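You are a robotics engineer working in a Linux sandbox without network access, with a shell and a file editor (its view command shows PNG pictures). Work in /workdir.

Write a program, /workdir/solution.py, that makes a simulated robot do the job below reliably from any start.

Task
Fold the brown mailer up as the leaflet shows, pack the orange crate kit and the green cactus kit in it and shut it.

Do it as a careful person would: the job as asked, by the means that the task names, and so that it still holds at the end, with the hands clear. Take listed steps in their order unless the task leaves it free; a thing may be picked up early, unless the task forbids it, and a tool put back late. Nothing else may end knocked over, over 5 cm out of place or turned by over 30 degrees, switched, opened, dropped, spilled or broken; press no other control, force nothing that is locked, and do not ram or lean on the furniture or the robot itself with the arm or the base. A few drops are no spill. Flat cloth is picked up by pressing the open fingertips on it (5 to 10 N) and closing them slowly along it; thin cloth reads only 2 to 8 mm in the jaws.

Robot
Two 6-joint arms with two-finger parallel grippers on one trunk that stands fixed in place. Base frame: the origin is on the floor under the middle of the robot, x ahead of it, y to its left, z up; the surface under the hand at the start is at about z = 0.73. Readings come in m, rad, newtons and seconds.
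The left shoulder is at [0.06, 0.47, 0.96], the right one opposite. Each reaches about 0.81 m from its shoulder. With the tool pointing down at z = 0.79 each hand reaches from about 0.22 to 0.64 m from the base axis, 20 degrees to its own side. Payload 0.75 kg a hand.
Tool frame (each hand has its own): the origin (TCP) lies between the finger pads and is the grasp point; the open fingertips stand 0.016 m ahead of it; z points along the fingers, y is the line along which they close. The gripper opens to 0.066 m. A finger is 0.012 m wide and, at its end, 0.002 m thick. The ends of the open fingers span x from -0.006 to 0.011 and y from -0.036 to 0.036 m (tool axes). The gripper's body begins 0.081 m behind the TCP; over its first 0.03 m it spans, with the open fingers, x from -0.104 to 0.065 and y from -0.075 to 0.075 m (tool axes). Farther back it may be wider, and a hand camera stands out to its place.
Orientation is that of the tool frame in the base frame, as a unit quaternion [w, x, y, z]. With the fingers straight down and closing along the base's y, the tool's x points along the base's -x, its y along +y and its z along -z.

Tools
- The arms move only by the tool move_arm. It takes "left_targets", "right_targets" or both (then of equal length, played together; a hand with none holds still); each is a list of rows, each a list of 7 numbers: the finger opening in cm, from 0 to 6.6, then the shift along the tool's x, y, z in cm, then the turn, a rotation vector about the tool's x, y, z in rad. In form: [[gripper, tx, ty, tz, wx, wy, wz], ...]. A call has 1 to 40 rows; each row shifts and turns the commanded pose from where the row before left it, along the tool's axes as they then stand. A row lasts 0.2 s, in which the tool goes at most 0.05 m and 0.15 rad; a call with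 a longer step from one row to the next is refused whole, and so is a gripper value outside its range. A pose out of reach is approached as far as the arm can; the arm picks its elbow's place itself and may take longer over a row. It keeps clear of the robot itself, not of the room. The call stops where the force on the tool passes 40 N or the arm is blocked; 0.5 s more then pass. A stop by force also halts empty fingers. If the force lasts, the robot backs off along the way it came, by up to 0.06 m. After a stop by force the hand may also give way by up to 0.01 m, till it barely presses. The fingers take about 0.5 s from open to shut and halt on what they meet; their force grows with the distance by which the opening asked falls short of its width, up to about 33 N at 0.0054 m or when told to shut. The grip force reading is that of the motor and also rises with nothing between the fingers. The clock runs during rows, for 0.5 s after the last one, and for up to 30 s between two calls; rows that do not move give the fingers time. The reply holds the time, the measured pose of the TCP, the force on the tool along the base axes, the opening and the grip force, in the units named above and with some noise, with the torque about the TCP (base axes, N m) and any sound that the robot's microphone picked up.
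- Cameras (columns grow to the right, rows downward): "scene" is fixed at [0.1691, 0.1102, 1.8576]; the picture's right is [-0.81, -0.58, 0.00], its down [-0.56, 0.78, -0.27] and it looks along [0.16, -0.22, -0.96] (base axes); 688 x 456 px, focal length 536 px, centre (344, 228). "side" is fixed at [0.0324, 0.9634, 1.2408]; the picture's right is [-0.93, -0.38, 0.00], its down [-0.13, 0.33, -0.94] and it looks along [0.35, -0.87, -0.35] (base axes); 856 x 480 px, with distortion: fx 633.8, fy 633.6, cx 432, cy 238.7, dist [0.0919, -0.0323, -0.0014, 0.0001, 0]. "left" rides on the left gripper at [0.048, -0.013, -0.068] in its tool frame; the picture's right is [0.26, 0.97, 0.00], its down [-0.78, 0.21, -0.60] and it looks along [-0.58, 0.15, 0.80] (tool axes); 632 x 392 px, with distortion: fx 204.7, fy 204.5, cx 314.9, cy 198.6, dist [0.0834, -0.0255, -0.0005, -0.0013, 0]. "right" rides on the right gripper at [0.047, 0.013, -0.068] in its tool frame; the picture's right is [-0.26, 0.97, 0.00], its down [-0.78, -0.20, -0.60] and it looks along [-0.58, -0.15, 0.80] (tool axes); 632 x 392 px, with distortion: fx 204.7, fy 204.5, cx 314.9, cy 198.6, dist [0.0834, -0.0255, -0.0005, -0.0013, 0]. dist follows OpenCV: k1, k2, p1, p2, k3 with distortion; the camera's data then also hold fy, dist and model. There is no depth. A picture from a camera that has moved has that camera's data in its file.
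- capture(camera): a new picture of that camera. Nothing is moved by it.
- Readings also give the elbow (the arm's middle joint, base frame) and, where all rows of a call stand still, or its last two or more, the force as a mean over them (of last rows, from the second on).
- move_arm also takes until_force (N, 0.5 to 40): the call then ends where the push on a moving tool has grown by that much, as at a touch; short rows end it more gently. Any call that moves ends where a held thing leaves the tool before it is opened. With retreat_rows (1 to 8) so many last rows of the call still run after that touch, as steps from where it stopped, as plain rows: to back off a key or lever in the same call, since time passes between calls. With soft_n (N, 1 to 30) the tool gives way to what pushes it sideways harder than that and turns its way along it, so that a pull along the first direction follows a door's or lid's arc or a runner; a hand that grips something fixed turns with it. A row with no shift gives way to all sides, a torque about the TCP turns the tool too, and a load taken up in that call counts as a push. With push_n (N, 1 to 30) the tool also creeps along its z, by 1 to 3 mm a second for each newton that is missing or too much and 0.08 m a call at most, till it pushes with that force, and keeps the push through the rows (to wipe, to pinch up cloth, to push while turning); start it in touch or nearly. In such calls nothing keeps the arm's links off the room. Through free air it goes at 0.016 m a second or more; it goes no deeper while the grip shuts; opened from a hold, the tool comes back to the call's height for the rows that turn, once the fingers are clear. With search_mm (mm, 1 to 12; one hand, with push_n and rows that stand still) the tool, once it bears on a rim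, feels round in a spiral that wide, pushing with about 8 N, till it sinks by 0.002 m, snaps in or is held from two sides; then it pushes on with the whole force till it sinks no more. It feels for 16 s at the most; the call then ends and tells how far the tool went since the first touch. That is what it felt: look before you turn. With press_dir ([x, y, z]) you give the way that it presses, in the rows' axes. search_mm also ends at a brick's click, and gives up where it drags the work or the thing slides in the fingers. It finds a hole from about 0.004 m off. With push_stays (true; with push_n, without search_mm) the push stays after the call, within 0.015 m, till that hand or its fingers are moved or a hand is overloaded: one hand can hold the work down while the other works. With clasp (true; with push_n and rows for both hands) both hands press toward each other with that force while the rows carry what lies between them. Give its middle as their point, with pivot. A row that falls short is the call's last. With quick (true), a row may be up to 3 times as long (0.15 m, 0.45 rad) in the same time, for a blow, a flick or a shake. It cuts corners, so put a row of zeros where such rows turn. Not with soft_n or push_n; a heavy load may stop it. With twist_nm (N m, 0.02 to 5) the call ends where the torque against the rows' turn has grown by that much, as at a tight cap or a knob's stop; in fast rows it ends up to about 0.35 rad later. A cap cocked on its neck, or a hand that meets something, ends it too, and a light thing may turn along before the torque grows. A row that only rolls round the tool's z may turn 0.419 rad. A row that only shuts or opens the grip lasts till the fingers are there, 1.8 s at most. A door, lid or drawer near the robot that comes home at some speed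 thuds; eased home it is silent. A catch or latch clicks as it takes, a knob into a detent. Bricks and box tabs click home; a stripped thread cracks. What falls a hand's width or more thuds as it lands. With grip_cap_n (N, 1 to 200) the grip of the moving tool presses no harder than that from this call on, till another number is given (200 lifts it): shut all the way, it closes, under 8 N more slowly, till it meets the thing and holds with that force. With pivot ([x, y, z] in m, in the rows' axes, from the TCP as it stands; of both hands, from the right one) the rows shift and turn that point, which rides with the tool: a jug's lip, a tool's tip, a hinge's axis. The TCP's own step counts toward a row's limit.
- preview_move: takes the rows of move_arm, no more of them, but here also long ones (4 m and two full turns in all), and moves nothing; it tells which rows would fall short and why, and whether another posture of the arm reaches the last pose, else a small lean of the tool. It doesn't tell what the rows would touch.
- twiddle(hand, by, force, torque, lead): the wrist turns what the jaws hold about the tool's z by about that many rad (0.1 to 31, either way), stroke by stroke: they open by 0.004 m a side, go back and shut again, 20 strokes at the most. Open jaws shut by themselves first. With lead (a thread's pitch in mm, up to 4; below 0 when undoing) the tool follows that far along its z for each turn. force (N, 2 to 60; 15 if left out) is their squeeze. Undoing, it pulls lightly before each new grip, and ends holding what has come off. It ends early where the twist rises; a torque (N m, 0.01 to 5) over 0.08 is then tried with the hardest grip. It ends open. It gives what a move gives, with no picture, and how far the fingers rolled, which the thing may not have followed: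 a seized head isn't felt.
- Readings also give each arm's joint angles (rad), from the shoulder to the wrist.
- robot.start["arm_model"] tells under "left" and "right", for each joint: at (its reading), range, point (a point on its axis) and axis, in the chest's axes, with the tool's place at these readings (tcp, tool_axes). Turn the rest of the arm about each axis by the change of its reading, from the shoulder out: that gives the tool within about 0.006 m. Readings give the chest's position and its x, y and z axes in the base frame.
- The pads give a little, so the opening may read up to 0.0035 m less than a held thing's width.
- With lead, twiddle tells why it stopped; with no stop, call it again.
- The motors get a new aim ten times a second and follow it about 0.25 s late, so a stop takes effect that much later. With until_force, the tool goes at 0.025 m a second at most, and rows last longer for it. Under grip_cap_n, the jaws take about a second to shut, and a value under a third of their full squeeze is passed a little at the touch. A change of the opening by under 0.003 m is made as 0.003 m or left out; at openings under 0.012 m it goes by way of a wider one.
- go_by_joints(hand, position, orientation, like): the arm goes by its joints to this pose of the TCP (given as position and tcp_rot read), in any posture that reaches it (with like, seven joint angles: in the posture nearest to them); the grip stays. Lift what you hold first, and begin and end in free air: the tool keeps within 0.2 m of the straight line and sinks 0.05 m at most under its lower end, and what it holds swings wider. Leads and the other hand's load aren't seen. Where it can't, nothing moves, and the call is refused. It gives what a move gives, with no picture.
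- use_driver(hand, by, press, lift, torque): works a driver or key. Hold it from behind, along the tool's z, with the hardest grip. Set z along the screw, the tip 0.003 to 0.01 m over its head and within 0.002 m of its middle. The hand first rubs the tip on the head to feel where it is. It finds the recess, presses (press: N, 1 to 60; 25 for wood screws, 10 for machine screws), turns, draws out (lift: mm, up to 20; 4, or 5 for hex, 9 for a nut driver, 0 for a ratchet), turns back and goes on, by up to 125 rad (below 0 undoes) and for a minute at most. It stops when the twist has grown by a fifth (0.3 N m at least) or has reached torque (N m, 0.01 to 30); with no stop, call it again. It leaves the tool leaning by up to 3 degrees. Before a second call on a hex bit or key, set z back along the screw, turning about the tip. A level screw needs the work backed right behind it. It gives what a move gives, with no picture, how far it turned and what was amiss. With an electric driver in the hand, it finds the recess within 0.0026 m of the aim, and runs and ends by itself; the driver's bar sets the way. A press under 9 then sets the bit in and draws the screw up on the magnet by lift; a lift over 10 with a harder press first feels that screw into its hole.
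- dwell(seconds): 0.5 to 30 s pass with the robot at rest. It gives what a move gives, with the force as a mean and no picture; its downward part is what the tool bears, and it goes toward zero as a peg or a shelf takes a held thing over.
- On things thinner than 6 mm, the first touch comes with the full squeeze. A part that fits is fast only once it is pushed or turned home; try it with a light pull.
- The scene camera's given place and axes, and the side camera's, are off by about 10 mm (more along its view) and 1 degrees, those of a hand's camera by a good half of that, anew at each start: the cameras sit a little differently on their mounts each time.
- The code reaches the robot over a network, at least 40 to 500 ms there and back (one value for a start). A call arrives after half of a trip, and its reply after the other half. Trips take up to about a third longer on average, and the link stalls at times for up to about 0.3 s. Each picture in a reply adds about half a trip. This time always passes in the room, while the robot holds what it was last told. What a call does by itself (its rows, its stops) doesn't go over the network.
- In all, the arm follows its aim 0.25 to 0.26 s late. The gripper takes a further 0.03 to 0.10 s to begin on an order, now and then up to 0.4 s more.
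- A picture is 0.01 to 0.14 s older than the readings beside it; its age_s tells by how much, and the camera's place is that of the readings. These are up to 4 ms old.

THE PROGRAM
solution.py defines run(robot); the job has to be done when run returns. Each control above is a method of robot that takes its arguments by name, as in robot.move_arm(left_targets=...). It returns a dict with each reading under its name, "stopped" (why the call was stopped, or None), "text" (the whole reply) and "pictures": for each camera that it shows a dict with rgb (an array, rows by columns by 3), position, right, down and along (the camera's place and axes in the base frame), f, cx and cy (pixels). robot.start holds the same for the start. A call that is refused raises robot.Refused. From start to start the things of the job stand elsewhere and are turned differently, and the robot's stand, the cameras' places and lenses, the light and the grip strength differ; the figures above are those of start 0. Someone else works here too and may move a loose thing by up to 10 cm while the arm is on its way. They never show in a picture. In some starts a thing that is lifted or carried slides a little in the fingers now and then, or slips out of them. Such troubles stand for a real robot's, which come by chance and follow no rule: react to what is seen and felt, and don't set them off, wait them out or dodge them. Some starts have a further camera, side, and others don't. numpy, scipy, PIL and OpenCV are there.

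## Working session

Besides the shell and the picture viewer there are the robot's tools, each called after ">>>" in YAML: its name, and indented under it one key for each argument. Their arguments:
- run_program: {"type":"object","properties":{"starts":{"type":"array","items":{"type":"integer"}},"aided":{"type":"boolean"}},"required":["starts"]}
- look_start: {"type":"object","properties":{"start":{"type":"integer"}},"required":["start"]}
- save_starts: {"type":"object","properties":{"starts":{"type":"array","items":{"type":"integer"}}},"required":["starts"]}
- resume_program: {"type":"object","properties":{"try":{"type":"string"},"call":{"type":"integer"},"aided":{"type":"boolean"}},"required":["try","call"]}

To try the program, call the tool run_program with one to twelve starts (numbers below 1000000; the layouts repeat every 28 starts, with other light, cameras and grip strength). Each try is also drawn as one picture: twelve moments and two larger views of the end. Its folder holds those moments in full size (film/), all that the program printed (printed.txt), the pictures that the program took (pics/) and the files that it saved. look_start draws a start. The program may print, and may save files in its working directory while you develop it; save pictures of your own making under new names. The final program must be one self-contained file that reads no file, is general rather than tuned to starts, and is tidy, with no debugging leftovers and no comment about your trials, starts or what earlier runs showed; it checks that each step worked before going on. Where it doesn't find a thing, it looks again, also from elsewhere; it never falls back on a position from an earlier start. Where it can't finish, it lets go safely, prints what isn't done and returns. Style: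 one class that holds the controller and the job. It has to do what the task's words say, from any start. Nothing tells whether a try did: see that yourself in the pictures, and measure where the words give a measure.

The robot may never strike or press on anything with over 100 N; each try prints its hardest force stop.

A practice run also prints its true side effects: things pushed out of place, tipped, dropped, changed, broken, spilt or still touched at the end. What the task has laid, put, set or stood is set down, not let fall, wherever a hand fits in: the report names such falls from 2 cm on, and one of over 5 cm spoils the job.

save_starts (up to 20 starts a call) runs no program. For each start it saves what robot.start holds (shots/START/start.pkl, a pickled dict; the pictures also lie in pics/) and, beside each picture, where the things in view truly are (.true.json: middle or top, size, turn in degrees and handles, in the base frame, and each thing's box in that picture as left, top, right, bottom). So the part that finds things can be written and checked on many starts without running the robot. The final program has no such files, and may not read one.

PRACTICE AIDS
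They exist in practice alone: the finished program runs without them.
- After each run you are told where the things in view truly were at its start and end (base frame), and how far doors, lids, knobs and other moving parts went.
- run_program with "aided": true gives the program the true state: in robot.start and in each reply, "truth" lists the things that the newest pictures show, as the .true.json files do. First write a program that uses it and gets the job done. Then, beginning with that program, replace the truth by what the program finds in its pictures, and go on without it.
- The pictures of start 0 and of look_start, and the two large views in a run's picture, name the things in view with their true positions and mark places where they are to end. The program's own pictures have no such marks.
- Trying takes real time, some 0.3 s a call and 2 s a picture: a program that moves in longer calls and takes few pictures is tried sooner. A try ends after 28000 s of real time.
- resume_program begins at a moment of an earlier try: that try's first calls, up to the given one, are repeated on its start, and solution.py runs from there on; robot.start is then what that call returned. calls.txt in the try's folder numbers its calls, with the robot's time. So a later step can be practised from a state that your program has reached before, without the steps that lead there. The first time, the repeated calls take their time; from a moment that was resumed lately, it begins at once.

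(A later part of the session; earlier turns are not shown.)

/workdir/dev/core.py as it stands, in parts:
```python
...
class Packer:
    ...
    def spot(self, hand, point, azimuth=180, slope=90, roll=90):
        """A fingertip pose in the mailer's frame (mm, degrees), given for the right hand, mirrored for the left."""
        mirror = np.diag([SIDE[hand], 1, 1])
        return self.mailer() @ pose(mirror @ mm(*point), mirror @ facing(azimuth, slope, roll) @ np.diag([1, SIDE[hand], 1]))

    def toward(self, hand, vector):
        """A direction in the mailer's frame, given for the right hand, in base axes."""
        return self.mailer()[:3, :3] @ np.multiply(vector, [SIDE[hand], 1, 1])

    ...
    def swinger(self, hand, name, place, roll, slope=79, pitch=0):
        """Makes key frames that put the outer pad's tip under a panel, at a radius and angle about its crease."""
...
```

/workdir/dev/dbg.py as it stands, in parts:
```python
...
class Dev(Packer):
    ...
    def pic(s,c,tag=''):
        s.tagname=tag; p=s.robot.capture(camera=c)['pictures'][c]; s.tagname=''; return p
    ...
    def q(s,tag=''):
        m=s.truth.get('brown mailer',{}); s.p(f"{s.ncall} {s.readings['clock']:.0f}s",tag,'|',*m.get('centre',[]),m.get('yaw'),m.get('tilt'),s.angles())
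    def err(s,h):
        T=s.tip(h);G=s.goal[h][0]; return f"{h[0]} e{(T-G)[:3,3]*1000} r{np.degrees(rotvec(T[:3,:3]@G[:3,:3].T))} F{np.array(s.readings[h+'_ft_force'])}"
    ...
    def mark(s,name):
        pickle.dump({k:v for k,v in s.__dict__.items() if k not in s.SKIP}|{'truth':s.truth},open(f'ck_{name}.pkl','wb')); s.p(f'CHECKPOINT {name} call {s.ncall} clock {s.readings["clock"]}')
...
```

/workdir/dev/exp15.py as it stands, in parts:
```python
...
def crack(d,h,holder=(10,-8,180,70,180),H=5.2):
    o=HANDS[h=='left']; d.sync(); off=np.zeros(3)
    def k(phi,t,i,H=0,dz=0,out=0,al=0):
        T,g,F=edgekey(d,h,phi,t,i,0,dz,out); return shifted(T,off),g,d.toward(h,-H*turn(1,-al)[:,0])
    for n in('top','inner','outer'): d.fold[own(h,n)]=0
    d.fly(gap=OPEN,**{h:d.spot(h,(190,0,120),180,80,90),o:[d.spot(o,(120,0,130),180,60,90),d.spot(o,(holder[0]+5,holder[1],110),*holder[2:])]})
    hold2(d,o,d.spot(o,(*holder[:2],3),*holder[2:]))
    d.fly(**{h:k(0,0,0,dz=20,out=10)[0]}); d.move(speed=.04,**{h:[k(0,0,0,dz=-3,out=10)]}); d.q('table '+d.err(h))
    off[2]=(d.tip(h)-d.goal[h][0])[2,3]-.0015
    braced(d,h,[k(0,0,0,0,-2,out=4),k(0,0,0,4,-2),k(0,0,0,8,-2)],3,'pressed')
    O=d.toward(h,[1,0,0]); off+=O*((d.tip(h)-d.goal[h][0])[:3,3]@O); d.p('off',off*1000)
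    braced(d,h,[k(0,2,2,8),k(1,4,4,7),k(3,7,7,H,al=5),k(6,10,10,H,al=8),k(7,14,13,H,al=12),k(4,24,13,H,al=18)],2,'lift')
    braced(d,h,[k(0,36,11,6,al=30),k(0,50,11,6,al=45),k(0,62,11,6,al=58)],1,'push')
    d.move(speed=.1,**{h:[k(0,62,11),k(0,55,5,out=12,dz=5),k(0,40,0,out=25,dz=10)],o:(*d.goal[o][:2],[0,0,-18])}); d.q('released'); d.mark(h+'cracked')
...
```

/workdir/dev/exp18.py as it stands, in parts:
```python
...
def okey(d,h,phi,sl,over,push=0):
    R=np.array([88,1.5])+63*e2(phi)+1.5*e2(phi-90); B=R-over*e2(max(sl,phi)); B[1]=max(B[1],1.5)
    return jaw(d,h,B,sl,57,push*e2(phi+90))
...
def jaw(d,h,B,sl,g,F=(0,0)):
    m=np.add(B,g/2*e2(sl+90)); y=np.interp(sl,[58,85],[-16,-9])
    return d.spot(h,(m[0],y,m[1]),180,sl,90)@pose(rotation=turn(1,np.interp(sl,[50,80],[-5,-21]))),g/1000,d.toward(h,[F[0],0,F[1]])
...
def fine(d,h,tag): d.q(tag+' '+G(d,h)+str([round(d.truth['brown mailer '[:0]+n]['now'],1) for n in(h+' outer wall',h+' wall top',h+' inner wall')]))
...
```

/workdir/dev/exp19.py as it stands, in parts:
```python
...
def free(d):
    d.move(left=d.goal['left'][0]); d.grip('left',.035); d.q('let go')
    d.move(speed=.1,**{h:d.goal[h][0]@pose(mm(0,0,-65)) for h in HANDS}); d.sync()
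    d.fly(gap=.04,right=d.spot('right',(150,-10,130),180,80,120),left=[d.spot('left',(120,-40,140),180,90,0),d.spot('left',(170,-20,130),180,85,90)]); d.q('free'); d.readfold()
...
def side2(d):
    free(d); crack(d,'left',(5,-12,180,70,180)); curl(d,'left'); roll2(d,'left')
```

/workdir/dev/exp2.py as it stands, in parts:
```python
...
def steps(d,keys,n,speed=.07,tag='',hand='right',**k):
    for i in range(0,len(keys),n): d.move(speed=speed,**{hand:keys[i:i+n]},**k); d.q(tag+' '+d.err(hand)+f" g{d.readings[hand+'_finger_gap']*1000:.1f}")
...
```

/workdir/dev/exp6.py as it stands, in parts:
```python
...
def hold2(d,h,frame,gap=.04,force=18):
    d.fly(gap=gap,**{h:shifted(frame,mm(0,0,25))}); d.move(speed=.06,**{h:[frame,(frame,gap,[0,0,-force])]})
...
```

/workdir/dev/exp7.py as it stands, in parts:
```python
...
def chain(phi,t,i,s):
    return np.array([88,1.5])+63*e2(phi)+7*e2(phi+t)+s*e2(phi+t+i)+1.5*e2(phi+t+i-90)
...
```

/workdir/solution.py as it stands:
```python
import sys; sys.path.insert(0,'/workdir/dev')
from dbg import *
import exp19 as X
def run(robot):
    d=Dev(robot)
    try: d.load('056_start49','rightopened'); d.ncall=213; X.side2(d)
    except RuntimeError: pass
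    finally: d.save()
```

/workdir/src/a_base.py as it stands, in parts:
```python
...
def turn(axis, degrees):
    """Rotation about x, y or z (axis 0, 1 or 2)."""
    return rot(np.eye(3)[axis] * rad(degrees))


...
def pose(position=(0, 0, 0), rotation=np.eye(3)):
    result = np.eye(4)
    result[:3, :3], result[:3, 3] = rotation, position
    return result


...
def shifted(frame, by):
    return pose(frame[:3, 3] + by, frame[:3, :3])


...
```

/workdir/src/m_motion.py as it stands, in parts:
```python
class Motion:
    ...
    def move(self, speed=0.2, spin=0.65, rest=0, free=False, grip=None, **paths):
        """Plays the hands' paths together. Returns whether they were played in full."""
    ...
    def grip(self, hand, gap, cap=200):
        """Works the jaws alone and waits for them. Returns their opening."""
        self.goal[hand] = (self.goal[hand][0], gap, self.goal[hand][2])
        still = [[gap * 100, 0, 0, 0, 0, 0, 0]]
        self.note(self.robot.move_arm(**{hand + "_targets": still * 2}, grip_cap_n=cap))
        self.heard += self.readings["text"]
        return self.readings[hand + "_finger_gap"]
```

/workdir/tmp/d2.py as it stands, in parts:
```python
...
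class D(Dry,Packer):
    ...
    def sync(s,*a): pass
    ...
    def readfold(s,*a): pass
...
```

```bash
cd /workdir; sed -i "s/crack(d,'left',(5,-12,180,70,180))/crack(d,'left',(15,-14,180,68,180))/" dev/exp19.py; sed -i "s/^    hold2(d,o,d.spot(o,(\*holder\[:2\],3),\*holder\[2:\]))\$/    hold2(d,o,d.spot(o,(*holder[:2],3),*holder[2:]),gap=.026)/" dev/exp15.py; grep -n "gap=.026" dev/exp15.py | cut -c1-60
```

```text
9:    hold2(d,o,d.spot(o,(*holder[:2],3),*holder[2:]),gap=.0
52:    hold2(d,o,d.spot(o,(*holder[:2],3),*holder[2:]),gap=.
```

>>> resume_program:
  try: "056_start49"
  call: 213
  aided: true

```text
start 49: the program ran to its end; ended at 463 s after 39 calls; force stops 1, the hardest at 40 N; side effects: mailer is still touched; mailer left side is still touched; mailer left roll is still touched; mailer left inner is still touched; picture: runs/057_start49/film.png
truly, at the start (base frame, m): brown mailer middle [0.297, -0.045, 0.731], turned -93.0 degrees; orange crate kit middle [0.491, 0.193, 0.738], turned -96.0 degrees; brown mailer inside top [0.301, -0.046, 0.733], turned -93.0 degrees; green cactus kit middle [0.346, 0.296, 0.739], turned -103.0 degrees; pink-potted cactus middle [0.43, 0.365, 0.753], turned -81.0 degrees; blue-potted cactus middle [0.49, 0.365, 0.745], turned -63.0 degrees; yellow-potted cactus middle [0.49, 0.425, 0.747], turned -72.0 degrees; red-potted cactus middle [0.43, 0.425, 0.745], turned -90.0 degrees; white-potted cactus middle [0.55, 0.365, 0.749], turned -45.0 degrees; black-potted cactus middle [0.55, 0.425, 0.753], turned -54.0 degrees; bare slate base middle [0.487, 0.55, 0.738], turned -90.0 degrees; brown mailer front wall middle [0.209, -0.04, 0.731], turned to 0.0 degrees (shut 90.0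, open 0.0); brown mailer right outer wall middle [0.29, -0.165, 0.731], turned to -0.0 degrees (shut 90.0, open 0.0); brown mailer back wall middle [0.385, -0.051, 0.731], turned to -0.0 degrees (shut 90.0, open 0.0); brown mailer right front ear middle [0.204, -0.15, 0.731], turned to -0.0 degrees (shut 90.0, open 0.0); brown mailer right wall top middle [0.288, -0.2, 0.731], turned to 0.0 degrees (shut 90.0, open 0.0)
truly, at the end (base frame, m): brown mailer middle [0.412, -0.049, 0.731], turned -95.0 degrees; orange crate kit middle [0.517, 0.199, 0.738], turned -74.0 degrees; brown mailer inside top [0.416, -0.05, 0.733], turned -95.0 degrees; green cactus kit middle [0.346, 0.296, 0.739], turned -103.0 degrees; brown mailer left wall top middle [0.42, 0.04, 0.798], turned to -13.7 degrees (shut 90.0, open 0.0); brown mailer left inner wall middle [0.42, 0.038, 0.832], turned to 19.8 degrees (shut 90.0, open 0.0); brown mailer left outer wall middle [0.42, 0.039, 0.763], turned to 89.3 degrees (shut 90.0, open 0.0); brown mailer left front ear middle [0.387, 0.038, 0.763], turned to 89.4 degrees (shut 90.0, open 0.0); brown mailer front wall middle [0.354, -0.044, 0.763], turned to 87.7 degrees (shut 90.0, open 0.0); brown mailer left back ear middle [0.452, 0.032, 0.763], turned to 89.4 degrees (shut 90.0, open 0.0); brown mailer right inner wall middle [0.404, -0.13, 0.764], turned to 96.9 degrees (shut 90.0, open 0.0); brown mailer right front ear middle [0.372, -0.131, 0.763], turned to 89.5 degrees (shut 90.0, open 0.0); brown mailer right outer wall middle [0.404, -0.138, 0.763], turned to 89.6 degrees (shut 90.0, open 0.0); brown mailer back wall middle [0.469, -0.055, 0.763], turned to 87.5 degrees (shut 90.0, open 0.0); brown mailer right wall top middle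 [0.404, -0.134, 0.795], turned to 82.3 degrees (shut 90.0, open 0.0); brown mailer right back ear middle [0.437, -0.137, 0.763], turned to 89.5 degrees (shut 90.0, open 0.0)
truly, parts that move: brown mailer front wall turns from 90 (shut) to 0 (open) degrees: 0 at the start, 0 to 88 on the way, 87.7 at the end; brown mailer right outer wall turns from 90 (shut) to 0 (open) degrees: -0 at the start, -0 to 90.4 on the way, 89.6 at the end; brown mailer back wall turns from 90 (shut) to 0 (open) degrees: -0 at the start, -0 to 91.2 on the way, 87.5 at the end; brown mailer right front ear turns from 90 (shut) to 0 (open) degrees: -0 at the start, -0 to 90 on the way, 89.5 at the end; brown mailer right wall top turns from 90 (shut) to 0 (open) degrees: 0 at the start, 0 to 82.3 on the way, 82.3 at the end; brown mailer right inner wall turns from 90 (shut) to 0 (open) degrees: 93.5 at the start, 93.5 to 112.9 on the way, 96.9 at the end; brown mailer left back ear turns from 90 (shut) to 0 (open) degrees: 91.7 at the start, 73.2 to 91.7 on the way, 89.4 at the end; brown mailer right back ear turns from 90 (shut) to 0 (open) degrees: 89.5 at the start, 89.5 to 89.9 on the way, 89.5 at the end
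```

```bash
cd /workdir; dev/L 57 | sed -E 's/ (tf|row|rwt|riw|rlw|rbe|rfe)=[-0-9]+//g' | cut -c1-190
```

```text
215 400s let go | 0.409 -0.046 -96.0 0 bw=91 fw=88 lbe=73 lfe=70
217 407s free | 0.408 -0.045 -97.0 0 lbe=73 lfe=70
222 417s table l e[-2.3 -1.6 3.4] F[-9.5 6.4 12.] | 0.411 -0.048 -94.0 0 bw=90 fw=88 lbe=73 lfe=70
223 419s pressed g65.9 f0.5 l e[0.4 -4.7 0.9] F[-4.3 17.7 4.7] | 0.411 -0.048 -94.0 0 bw=90 fw=88 lbe=73 lfe=70
off [-0.6 -4.6 1.9]
224 420s lift g65.9 f0.2 l e[1.1 -0.5 -1.8] F[-0.1 13.2 -5.4] | 0.411 -0.048 -94.0 0 bw=90 fw=88 lbe=73 lfe=70 liw=5 lwt=5
225 421s lift g65.9 f0.2 l e[-0.1 -8.6 5.4] F[1.6 6.8 -2.1] | 0.411 -0.048 -95.0 0 bw=90 fw=88 lbe=73 lfe=70 liw=24 lwt=18
226 422s lift g65.8 f0.1 l e[-15.4 -25.5 5.3] F[-2.9 2.3 -2.4] | 0.411 -0.048 -95.0 0 bw=90 fw=88 lbe=73 lfe=70 liw=11 lwt=2
227 423s push g65.8 f0.0 l e[-16.5 -23.5 2.3] F[-7.7 7.5 1.4] | 0.411 -0.048 -95.0 0 bw=90 fw=88 lbe=73 lfe=70 liw=11 lwt=2
228 424s push g65.8 f0.0 l e[-14.2 -18.3 -0.9] F[-8.1 8.8 2.6] | 0.411 -0.048 -95.0 0 bw=90 fw=88 lbe=73 lfe=70 lwt=2
229 425s push g65.8 f0.0 l e[-12.4 -12.1 -3.] F[-7. 8.1 1.8] | 0.411 -0.047 -95.0 0 bw=90 fw=88 lbe=73 lfe=70 lwt=2
230 427s released | 0.411 -0.047 -95.0 0 bw=90 fw=88 lbe=73 lfe=70 liw=11 lwt=2
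CHECKPOINT leftcracked call 230 clock 426.7
232 430s curl l e[3.6 1.5 1.4] F[0.3 2.8 -6.] g0.0 | 0.411 -0.047 -95.0 0 bw=90 fw=88 lbe=73 lfe=70 liw=20 lwt=8
233 432s curl l e[-5.8 -4.1 3.1] F[2.5 1.5 -4.7] g0.0 | 0.411 -0.047 -95.0 0 bw=87 fw=86 lbe=74 lfe=71 liw=41 low=20 lwt=52
234 434s curl l e[-4. -4.2 3.7] F[-6.2 4.6 5.2] g0.0 | 0.411 -0.047 -95.0 0 bw=87 fw=88 lbe=73 lfe=71 liw=40 low=3 lwt=82
235 435s curl l e[-1.7 -2.1 3.1] F[-6.1 3.9 5.9] g0.0 | 0.411 -0.047 -95.0 0 bw=87 fw=88 lbe=81 lfe=81 liw=37 lwt=113
237 438s curled | 0.411 -0.047 -95.0 0 bw=88 fw=88 lbe=73 lfe=71 liw=20 low=5 lwt=56
CHECKPOINT leftcurled call 237 clock 438.0
240 443s up l e[2.1 0.5 4.6] F[0.4 5.1 -4.] g57.8 | 0.411 -0.047 -95.0 0 bw=87 fw=87 lbe=85 lfe=85 liw=14 low=57 lwt=32
241 444s up l e[2.4 -0.3 6.7] F[-5.7 13.3 7.3] g57.8 | 0.411 -0.047 -95.0 0 bw=87 fw=87 lbe=90 lfe=90 liw=9 low=90 lwt=9
CHECKPOINT leftup call 241 clock 443.9
242 446s in l e[5.3 -3.1 12.7] F[-6.4 11.2 15.2] g46.5 | 0.411 -0.048 -95.0 0 bw=87 fw=87 lbe=90 lfe=90 liw=27 low=90 lwt=-4
243 447s in l e[8. -3.5 14.7] F[-4.5 10.8 16.2] g28.8 | 0.411 -0.048 -95.0 0 bw=87 fw=87 lbe=90 lfe=90 liw=52 low=90 lwt=-32
244 448s in l e[7.8 -4.8 19.] F[-8.9 12.8 21.9] g19.5 | 0.411 -0.048 -95.0 0 bw=87 fw=88 lbe=90 lfe=90 liw=56 low=90 lwt=-33
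CHECKPOINT leftin call 244 clock 448.3
246 455s shut g6.4 f11.3 [90.4, -23.2, 34.4] | 0.411 -0.049 -95.0 0 bw=87 fw=88 lbe=90 lfe=90 liw=34 low=90 lwt=-23
248 457s opened g25.8 f1.9 [80.9, -5.7, 35.9] | 0.411 -0.049 -95.0 0 bw=87 fw=88 lbe=88 lfe=88 liw=36 low=81 lwt=-6
250 460s shut g2.2 f33.3 [90.4, -15.0, 22.3] | 0.411 -0.049 -95.0 0 bw=88 fw=88 lbe=90 lfe=90 liw=22 low=90 lwt=-15
251 461s rock10 g2.7 f33.0 [86.6, -22.0, 22.2] | 0.411 -0.049 -95.0 0 bw=88 fw=88 lbe=89 lfe=89 liw=22 low=87 lwt=-22
 STOPPED stopped in row 3 (left hand): the force on the tool passed its limit at 40 N (the readings are from after the 
252 463s ABORT | 0.412 -0.049 -95.0 0 bw=88 fw=88 lbe=89 lfe=89 liw=20 low=89 lwt=-14
```

```bash
cd /workdir
cat > dev/exp20.py <<'EOF'
from exp19 import *
def tipkey(d,h,phi,t,i,s,F=(0,0)):
    p=chain(phi,t,i,s)+2*e2(phi+t+i-90)
    return d.spot(h,(p[0],0,max(p[1],3)),180,45,90),0,d.toward(h,[F[0],0,F[1]])
def raise_side(d,h,holder):
    o=HANDS[h=='left']; d.sync()
    for n in('top','inner','outer'): d.fold[own(h,n)]=0
    d.fly(gap=OPEN,**{h:d.spot(h,(190,0,120),180,80,90),o:[d.spot(o,(120,0,130),180,60,90),d.spot(o,(holder[0]+5,holder[1],110),*holder[2:])]})
    hold2(d,o,d.spot(o,(*holder[:2],3),*holder[2:]),gap=.026); d.sync()
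    d.pry(h,o,d.swinger(h,'inner',0,90),62,42,8); d.q('released'); k=lambda *a:tipkey(d,h,*a)
    T=k(0,0,10,50)[0]
    d.fly(gap=0,**{h:[d.spot(h,(250,0,45),180,55,90),shifted(T,d.toward(h,mm(30,0,-4)))]})
    steps(d,[shifted(T,d.toward(h,mm(0,0,-4))),k(6,5,20,42),k(20,8,30,38),k(40,8,30,38),k(60,8,28,38),k(80,8,28,38)],3,hand=h,tag='up')
    d.move(speed=.12,**{h:[k(60,5,20,38),k(40,0,15,38),k(30,0,10,42)]}); d.q('raised'); d.mark(h+'raised')
def crease(d,h,r=64):
    d.sync(); d.readfold(own(h,'outer')); p=d.fold[own(h,'outer')]; d.fold[own(h,'outer')]=0
    def k(phi,sl,g,back=0,push=0):
        m=np.array([88,1.5])+63*e2(phi)+(r-63+back)*e2(sl)
        return d.spot(h,(m[0],-5,m[1]),180,sl,90),g/1000,d.toward(h,-push*np.insert(e2(phi),1,0))
    d.fly(gap=.06,**{h:[d.spot(h,(225,-5,95),180,50,90),k(p,p+18,60,85)[0]]}); d.move(speed=.1,**{h:[k(p,p+16,56,40),k(p,p+10,40)]}); d.q('in '+d.err(h))
    d.move(**{h:k(p,p+8,14)}); d.grip(h,0); d.q('pinched '+G(d,h)+d.err(h)); d.pic(h)
    steps(d,[k(p,p+20,0,0,3),k(p-3,p+30,0,0,4),k(33,80,0,0,4),k(28,83,0,0,2)],1,hand=h,tag='twist',spin=.5)
    d.move(**{h:k(30,62,0)}); d.grip(h,.04); d.q('opened'); d.fly(**{h:k(30,62,40,85)[0]}); d.q('creased'); d.mark(h+'creased')
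def curl(d,h):
    d.sync(); d.readfold(own(h,'outer')); p=d.fold[own(h,'outer')]; d.fold[own(h,'outer')]=0; k=lambda *a:tipkey(d,h,*a)
    T=k(p,15,5,30)[0]
    d.fly(gap=0,**{h:[d.spot(h,(230,0,90),180,48,90),shifted(T,d.toward(h,mm(25,0,-12)))]})
    steps(d,[k(p,20,8,30),k(p+10,42,15,28,(-1.5,0)),k(32,70,20,27,(-2,-.5)),k(18,100,20,26,(-2,-2)),k(8,125,20,24,(-1.5,-3)),k(2,145,18,22,(-1,-5)),k(0,155,15,20,(0,-8))],1,hand=h,tag='curl')
    d.move(speed=.05,**{h:[k(5,120,10,24),k(10,90,5,28)]}); d.move(speed=.1,**{h:[k(12,50,0,30),shifted(k(12,45,0,30)[0],d.toward(h,mm(30,0,0)))]}); d.q('curled'); d.mark(h+'curled')
def roll2(d,h,rock=False):
    d.sync(); d.readfold(own(h,'top'),own(h,'outer')); p0=d.fold[own(h,'outer')]; d.fold[own(h,'top')]=0; k=lambda *a:okey(d,h,*a)
    T=k(p0,44,6)[0]
    d.fly(gap=.057,**{h:[shifted(T,d.toward(h,mm(85,0,10))),shifted(T,d.toward(h,mm(60,0,3)))]}); d.move(speed=.08,**{h:shifted(T,d.toward(h,mm(12,0,-3)))}); d.q('near')
    steps(d,[k(p0,44,6),k(p0+10,44,8,1),k(40,44,10,1.5),k(55,46,12,1.5),k(70,50,13,1.5),k(82,54,14,2),k(91,57,16,2.5)],4,hand=h,tag='up'); d.mark(h+'up')
    J=lambda z,sl,g,Fz=0,Fx=-1:jaw(d,h,(89.5,z),sl,g,(Fx,Fz))
    steps(d,[J(43,64,50,-1.5),J(38,70,44,-2),J(33,76,36,-2),J(30,82,27,-2),J(28,87,20,-2,0),J(28,90,15,-2,0)],2,hand=h,tag='in',speed=.04); d.mark(h+'in')
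    T=J(28,90,10)[0]; d.heard=''
    for n in range(3):
        d.move(**{h:(T,.015,[0,0,-3])}); d.grip(h,0); fine(d,h,'shut')
        if n: 
            for a in (8,0): d.move(rest=1,**{h:(T@pose(rotation=turn(0,a*SIDE[h])),0,[0,0,-8])}); fine(d,h,f'rock{a}')
        d.move(**{h:T}); d.grip(h,.025); fine(d,h,'opened')
        if 'click' in d.heard: break
    d.mark(h+'latched')
def side2(d):
    free(d); raise_side(d,'left',(15,-14,180,68,180)); crease(d,'left'); curl(d,'left'); roll2(d,'left')
EOF
dev/D exp20 "d.begin(.405,-.037,-99); d.fold=dict(UP,back=91,front=88,lid=-12); d.fold.update({'right wing':0,'right outer':90,'right top':82,'right inner':98}); d.truth={n:{'now':0} for n in ('left outer wall','left wall top','left inner wall')}" "X.raise_side(d,'left',(15,-14,180,68,180))" "d.fold['left outer']=40; X.crease(d,'left')" "d.fold['left outer']=28;X.curl(d,'left')" "X.raise_side(d,'right',(15,-14,180,68,180))" "d.fold['right outer']=40; X.crease(d,'right')" "d.fold['right outer']=28;X.curl(d,'right')" | grep -v "rail/lid=.*rail/.w=[0-9]*$" 
sed -i 's/exp19/exp20/' solution.py
```

```text
3 raise_side:9>hold2:13 r 6 r.rail/lid=-1 r.rail/rw=-1
6 raise_side:10>pry:657 lr 3 r.rail/lid=-1 r.rail/rw=-1
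7 raise_side:10>pry:659 lr 7 r.rail/lid=-1 r.rail/rw=-1
8 raise_side:10>pry:661 lr 3 r.rail/lid=-1 r.rail/rw=-1
18 crease:22>steps:8 l 2 l.d405/lw=4
19 crease:22>steps:8 l 1 l.d405/lw=3
32 raise_side:8>fly:608 rl 19 r.rail/lid=-0 r.rail/rw=-1
34 raise_side:9>hold2:13 l 6 l.rail/lid=-1 l.rail/lw=-1
37 raise_side:10>pry:657 rl 3 l.rail/lid=-1 l.rail/lw=-1
38 raise_side:10>pry:659 rl 7 l.rail/lid=-1 l.rail/lw=-1
39 raise_side:10>pry:661 rl 3 l.rail/lid=-1 l.rail/lw=-1
49 crease:22>steps:8 r 2 r.d405/rw=4
50 crease:22>steps:8 r 1 r.d405/rw=3
```

```bash
cd /workdir && cat solution.py && cat dev/exp20.py && wc -l src/*.py dev/*.py
```

```text
import sys; sys.path.insert(0,'/workdir/dev')
from dbg import *
import exp20 as X
def run(robot):
    d=Dev(robot)
    try: d.load('056_start49','rightopened'); d.ncall=213; X.side2(d)
    except RuntimeError: pass
    finally: d.save()
from exp19 import *
def tipkey(d,h,phi,t,i,s,F=(0,0)):
    p=chain(phi,t,i,s)+2*e2(phi+t+i-90)
    return d.spot(h,(p[0],0,max(p[1],3)),180,45,90),0,d.toward(h,[F[0],0,F[1]])
def raise_side(d,h,holder):
    o=HANDS[h=='left']; d.sync()
    for n in('top','inner','outer'): d.fold[own(h,n)]=0
    d.fly(gap=OPEN,**{h:d.spot(h,(190,0,120),180,80,90),o:[d.spot(o,(120,0,130),180,60,90),d.spot(o,(holder[0]+5,holder[1],110),*holder[2:])]})
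    hold2(d,o,d.spot(o,(*holder[:2],3),*holder[2:]),gap=.026); d.sync()
    d.pry(h,o,d.swinger(h,'inner',0,90),62,42,8); d.q('released'); k=lambda *a:tipkey(d,h,*a)
    T=k(0,0,10,50)[0]
    d.fly(gap=0,**{h:[d.spot(h,(250,0,45),180,55,90),shifted(T,d.toward(h,mm(30,0,-4)))]})
    steps(d,[shifted(T,d.toward(h,mm(0,0,-4))),k(6,5,20,42),k(20,8,30,38),k(40,8,30,38),k(60,8,28,38),k(80,8,28,38)],3,hand=h,tag='up')
    d.move(speed=.12,**{h:[k(60,5,20,38),k(40,0,15,38),k(30,0,10,42)]}); d.q('raised'); d.mark(h+'raised')
def crease(d,h,r=64):
    d.sync(); d.readfold(own(h,'outer')); p=d.fold[own(h,'outer')]; d.fold[own(h,'outer')]=0
    def k(phi,sl,g,back=0,push=0):
        m=np.array([88,1.5])+63*e2(phi)+(r-63+back)*e2(sl)
        return d.spot(h,(m[0],-5,m[1]),180,sl,90),g/1000,d.toward(h,-push*np.insert(e2(phi),1,0))
    d.fly(gap=.06,**{h:[d.spot(h,(225,-5,95),180,50,90),k(p,p+18,60,85)[0]]}); d.move(speed=.1,**{h:[k(p,p+16,56,40),k(p,p+10,40)]}); d.q('in '+d.err(h))
    d.move(**{h:k(p,p+8,14)}); d.grip(h,0); d.q('pinched '+G(d,h)+d.err(h)); d.pic(h)
    steps(d,[k(p,p+20,0,0,3),k(p-3,p+30,0,0,4),k(33,80,0,0,4),k(28,83,0,0,2)],1,hand=h,tag='twist',spin=.5)
    d.move(**{h:k(30,62,0)}); d.grip(h,.04); d.q('opened'); d.fly(**{h:k(30,62,40,85)[0]}); d.q('creased'); d.mark(h+'creased')
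def curl(d,h):
    d.sync(); d.readfold(own(h,'outer')); p=d.fold[own(h,'outer')]; d.fold[own(h,'outer')]=0; k=lambda *a:tipkey(d,h,*a)
    T=k(p,15,5,30)[0]
    d.fly(gap=0,**{h:[d.spot(h,(230,0,90),180,48,90),shifted(T,d.toward(h,mm(25,0,-12)))]})
    steps(d,[k(p,20,8,30),k(p+10,42,15,28,(-1.5,0)),k(32,70,20,27,(-2,-.5)),k(18,100,20,26,(-2,-2)),k(8,125,20,24,(-1.5,-3)),k(2,145,18,22,(-1,-5)),k(0,155,15,20,(0,-8))],1,hand=h,tag='curl')
    d.move(speed=.05,**{h:[k(5,120,10,24),k(10,90,5,28)]}); d.move(speed=.1,**{h:[k(12,50,0,30),shifted(k(12,45,0,30)[0],d.toward(h,mm(30,0,0)))]}); d.q('curled'); d.mark(h+'curled')
def roll2(d,h,rock=False):
    d.sync(); d.readfold(own(h,'top'),own(h,'outer')); p0=d.fold[own(h,'outer')]; d.fold[own(h,'top')]=0; k=lambda *a:okey(d,h,*a)
    T=k(p0,44,6)[0]
    d.fly(gap=.057,**{h:[shifted(T,d.toward(h,mm(85,0,10))),shifted(T,d.toward(h,mm(60,0,3)))]}); d.move(speed=.08,**{h:shifted(T,d.toward(h,mm(12,0,-3)))}); d.q('near')
    steps(d,[k(p0,44,6),k(p0+10,44,8,1),k(40,44,10,1.5),k(55,46,12,1.5),k(70,50,13,1.5),k(82,54,14,2),k(91,57,16,2.5)],4,hand=h,tag='up'); d.mark(h+'up')
    J=lambda z,sl,g,Fz=0,Fx=-1:jaw(d,h,(89.5,z),sl,g,(Fx,Fz))
    steps(d,[J(43,64,50,-1.5),J(38,70,44,-2),J(33,76,36,-2),J(30,82,27,-2),J(28,87,20,-2,0),J(28,90,15,-2,0)],2,hand=h,tag='in',speed=.04); d.mark(h+'in')
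    T=J(28,90,10)[0]; d.heard=''
    for n in range(3):
        d.move(**{h:(T,.015,[0,0,-3])}); d.grip(h,0); fine(d,h,'shut')
        if n: 
            for a in (8,0): d.move(rest=1,**{h:(T@pose(rotation=turn(0,a*SIDE[h])),0,[0,0,-8])}); fine(d,h,f'rock{a}')
        d.move(**{h:T}); d.grip(h,.025); fine(d,h,'opened')
        if 'click' in d.heard: break
    d.mark(h+'latched')
def side2(d):
    free(d); raise_side(d,'left',(15,-14,180,68,180)); crease(d,'left'); curl(d,'left'); roll2(d,'left')
   109 src/a_base.py
    98 src/b_mailer.py
   129 src/c_vision.py
     8 src/l_init.py
   115 src/m_motion.py
   109 src/n_seeing.py
    88 src/o_hands.py
    13 dev/build.py
   664 dev/core.py
    71 dev/dbg.py
    59 dev/exp1.py
    21 dev/exp10.py
    32 dev/exp11.py
    27 dev/exp12.py
    25 dev/exp13.py
    27 dev/exp14.py
    56 dev/exp15.py
    29 dev/exp16.py
    38 dev/exp17.py
    78 dev/exp18.py
    22 dev/exp19.py
    52 dev/exp2.py
    46 dev/exp20.py
    63 dev/exp3.py
    77 dev/exp4.py
   117 dev/exp5.py
   151 dev/exp6.py
    58 dev/exp7.py
    44 dev/exp8.py
    48 dev/exp9.py
    71 dev/flat.py
   137 dev/geo.py
    16 dev/kin.py
   143 dev/lib.py
    10 dev/mock.py
    18 dev/tile.py
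  2869 total
```

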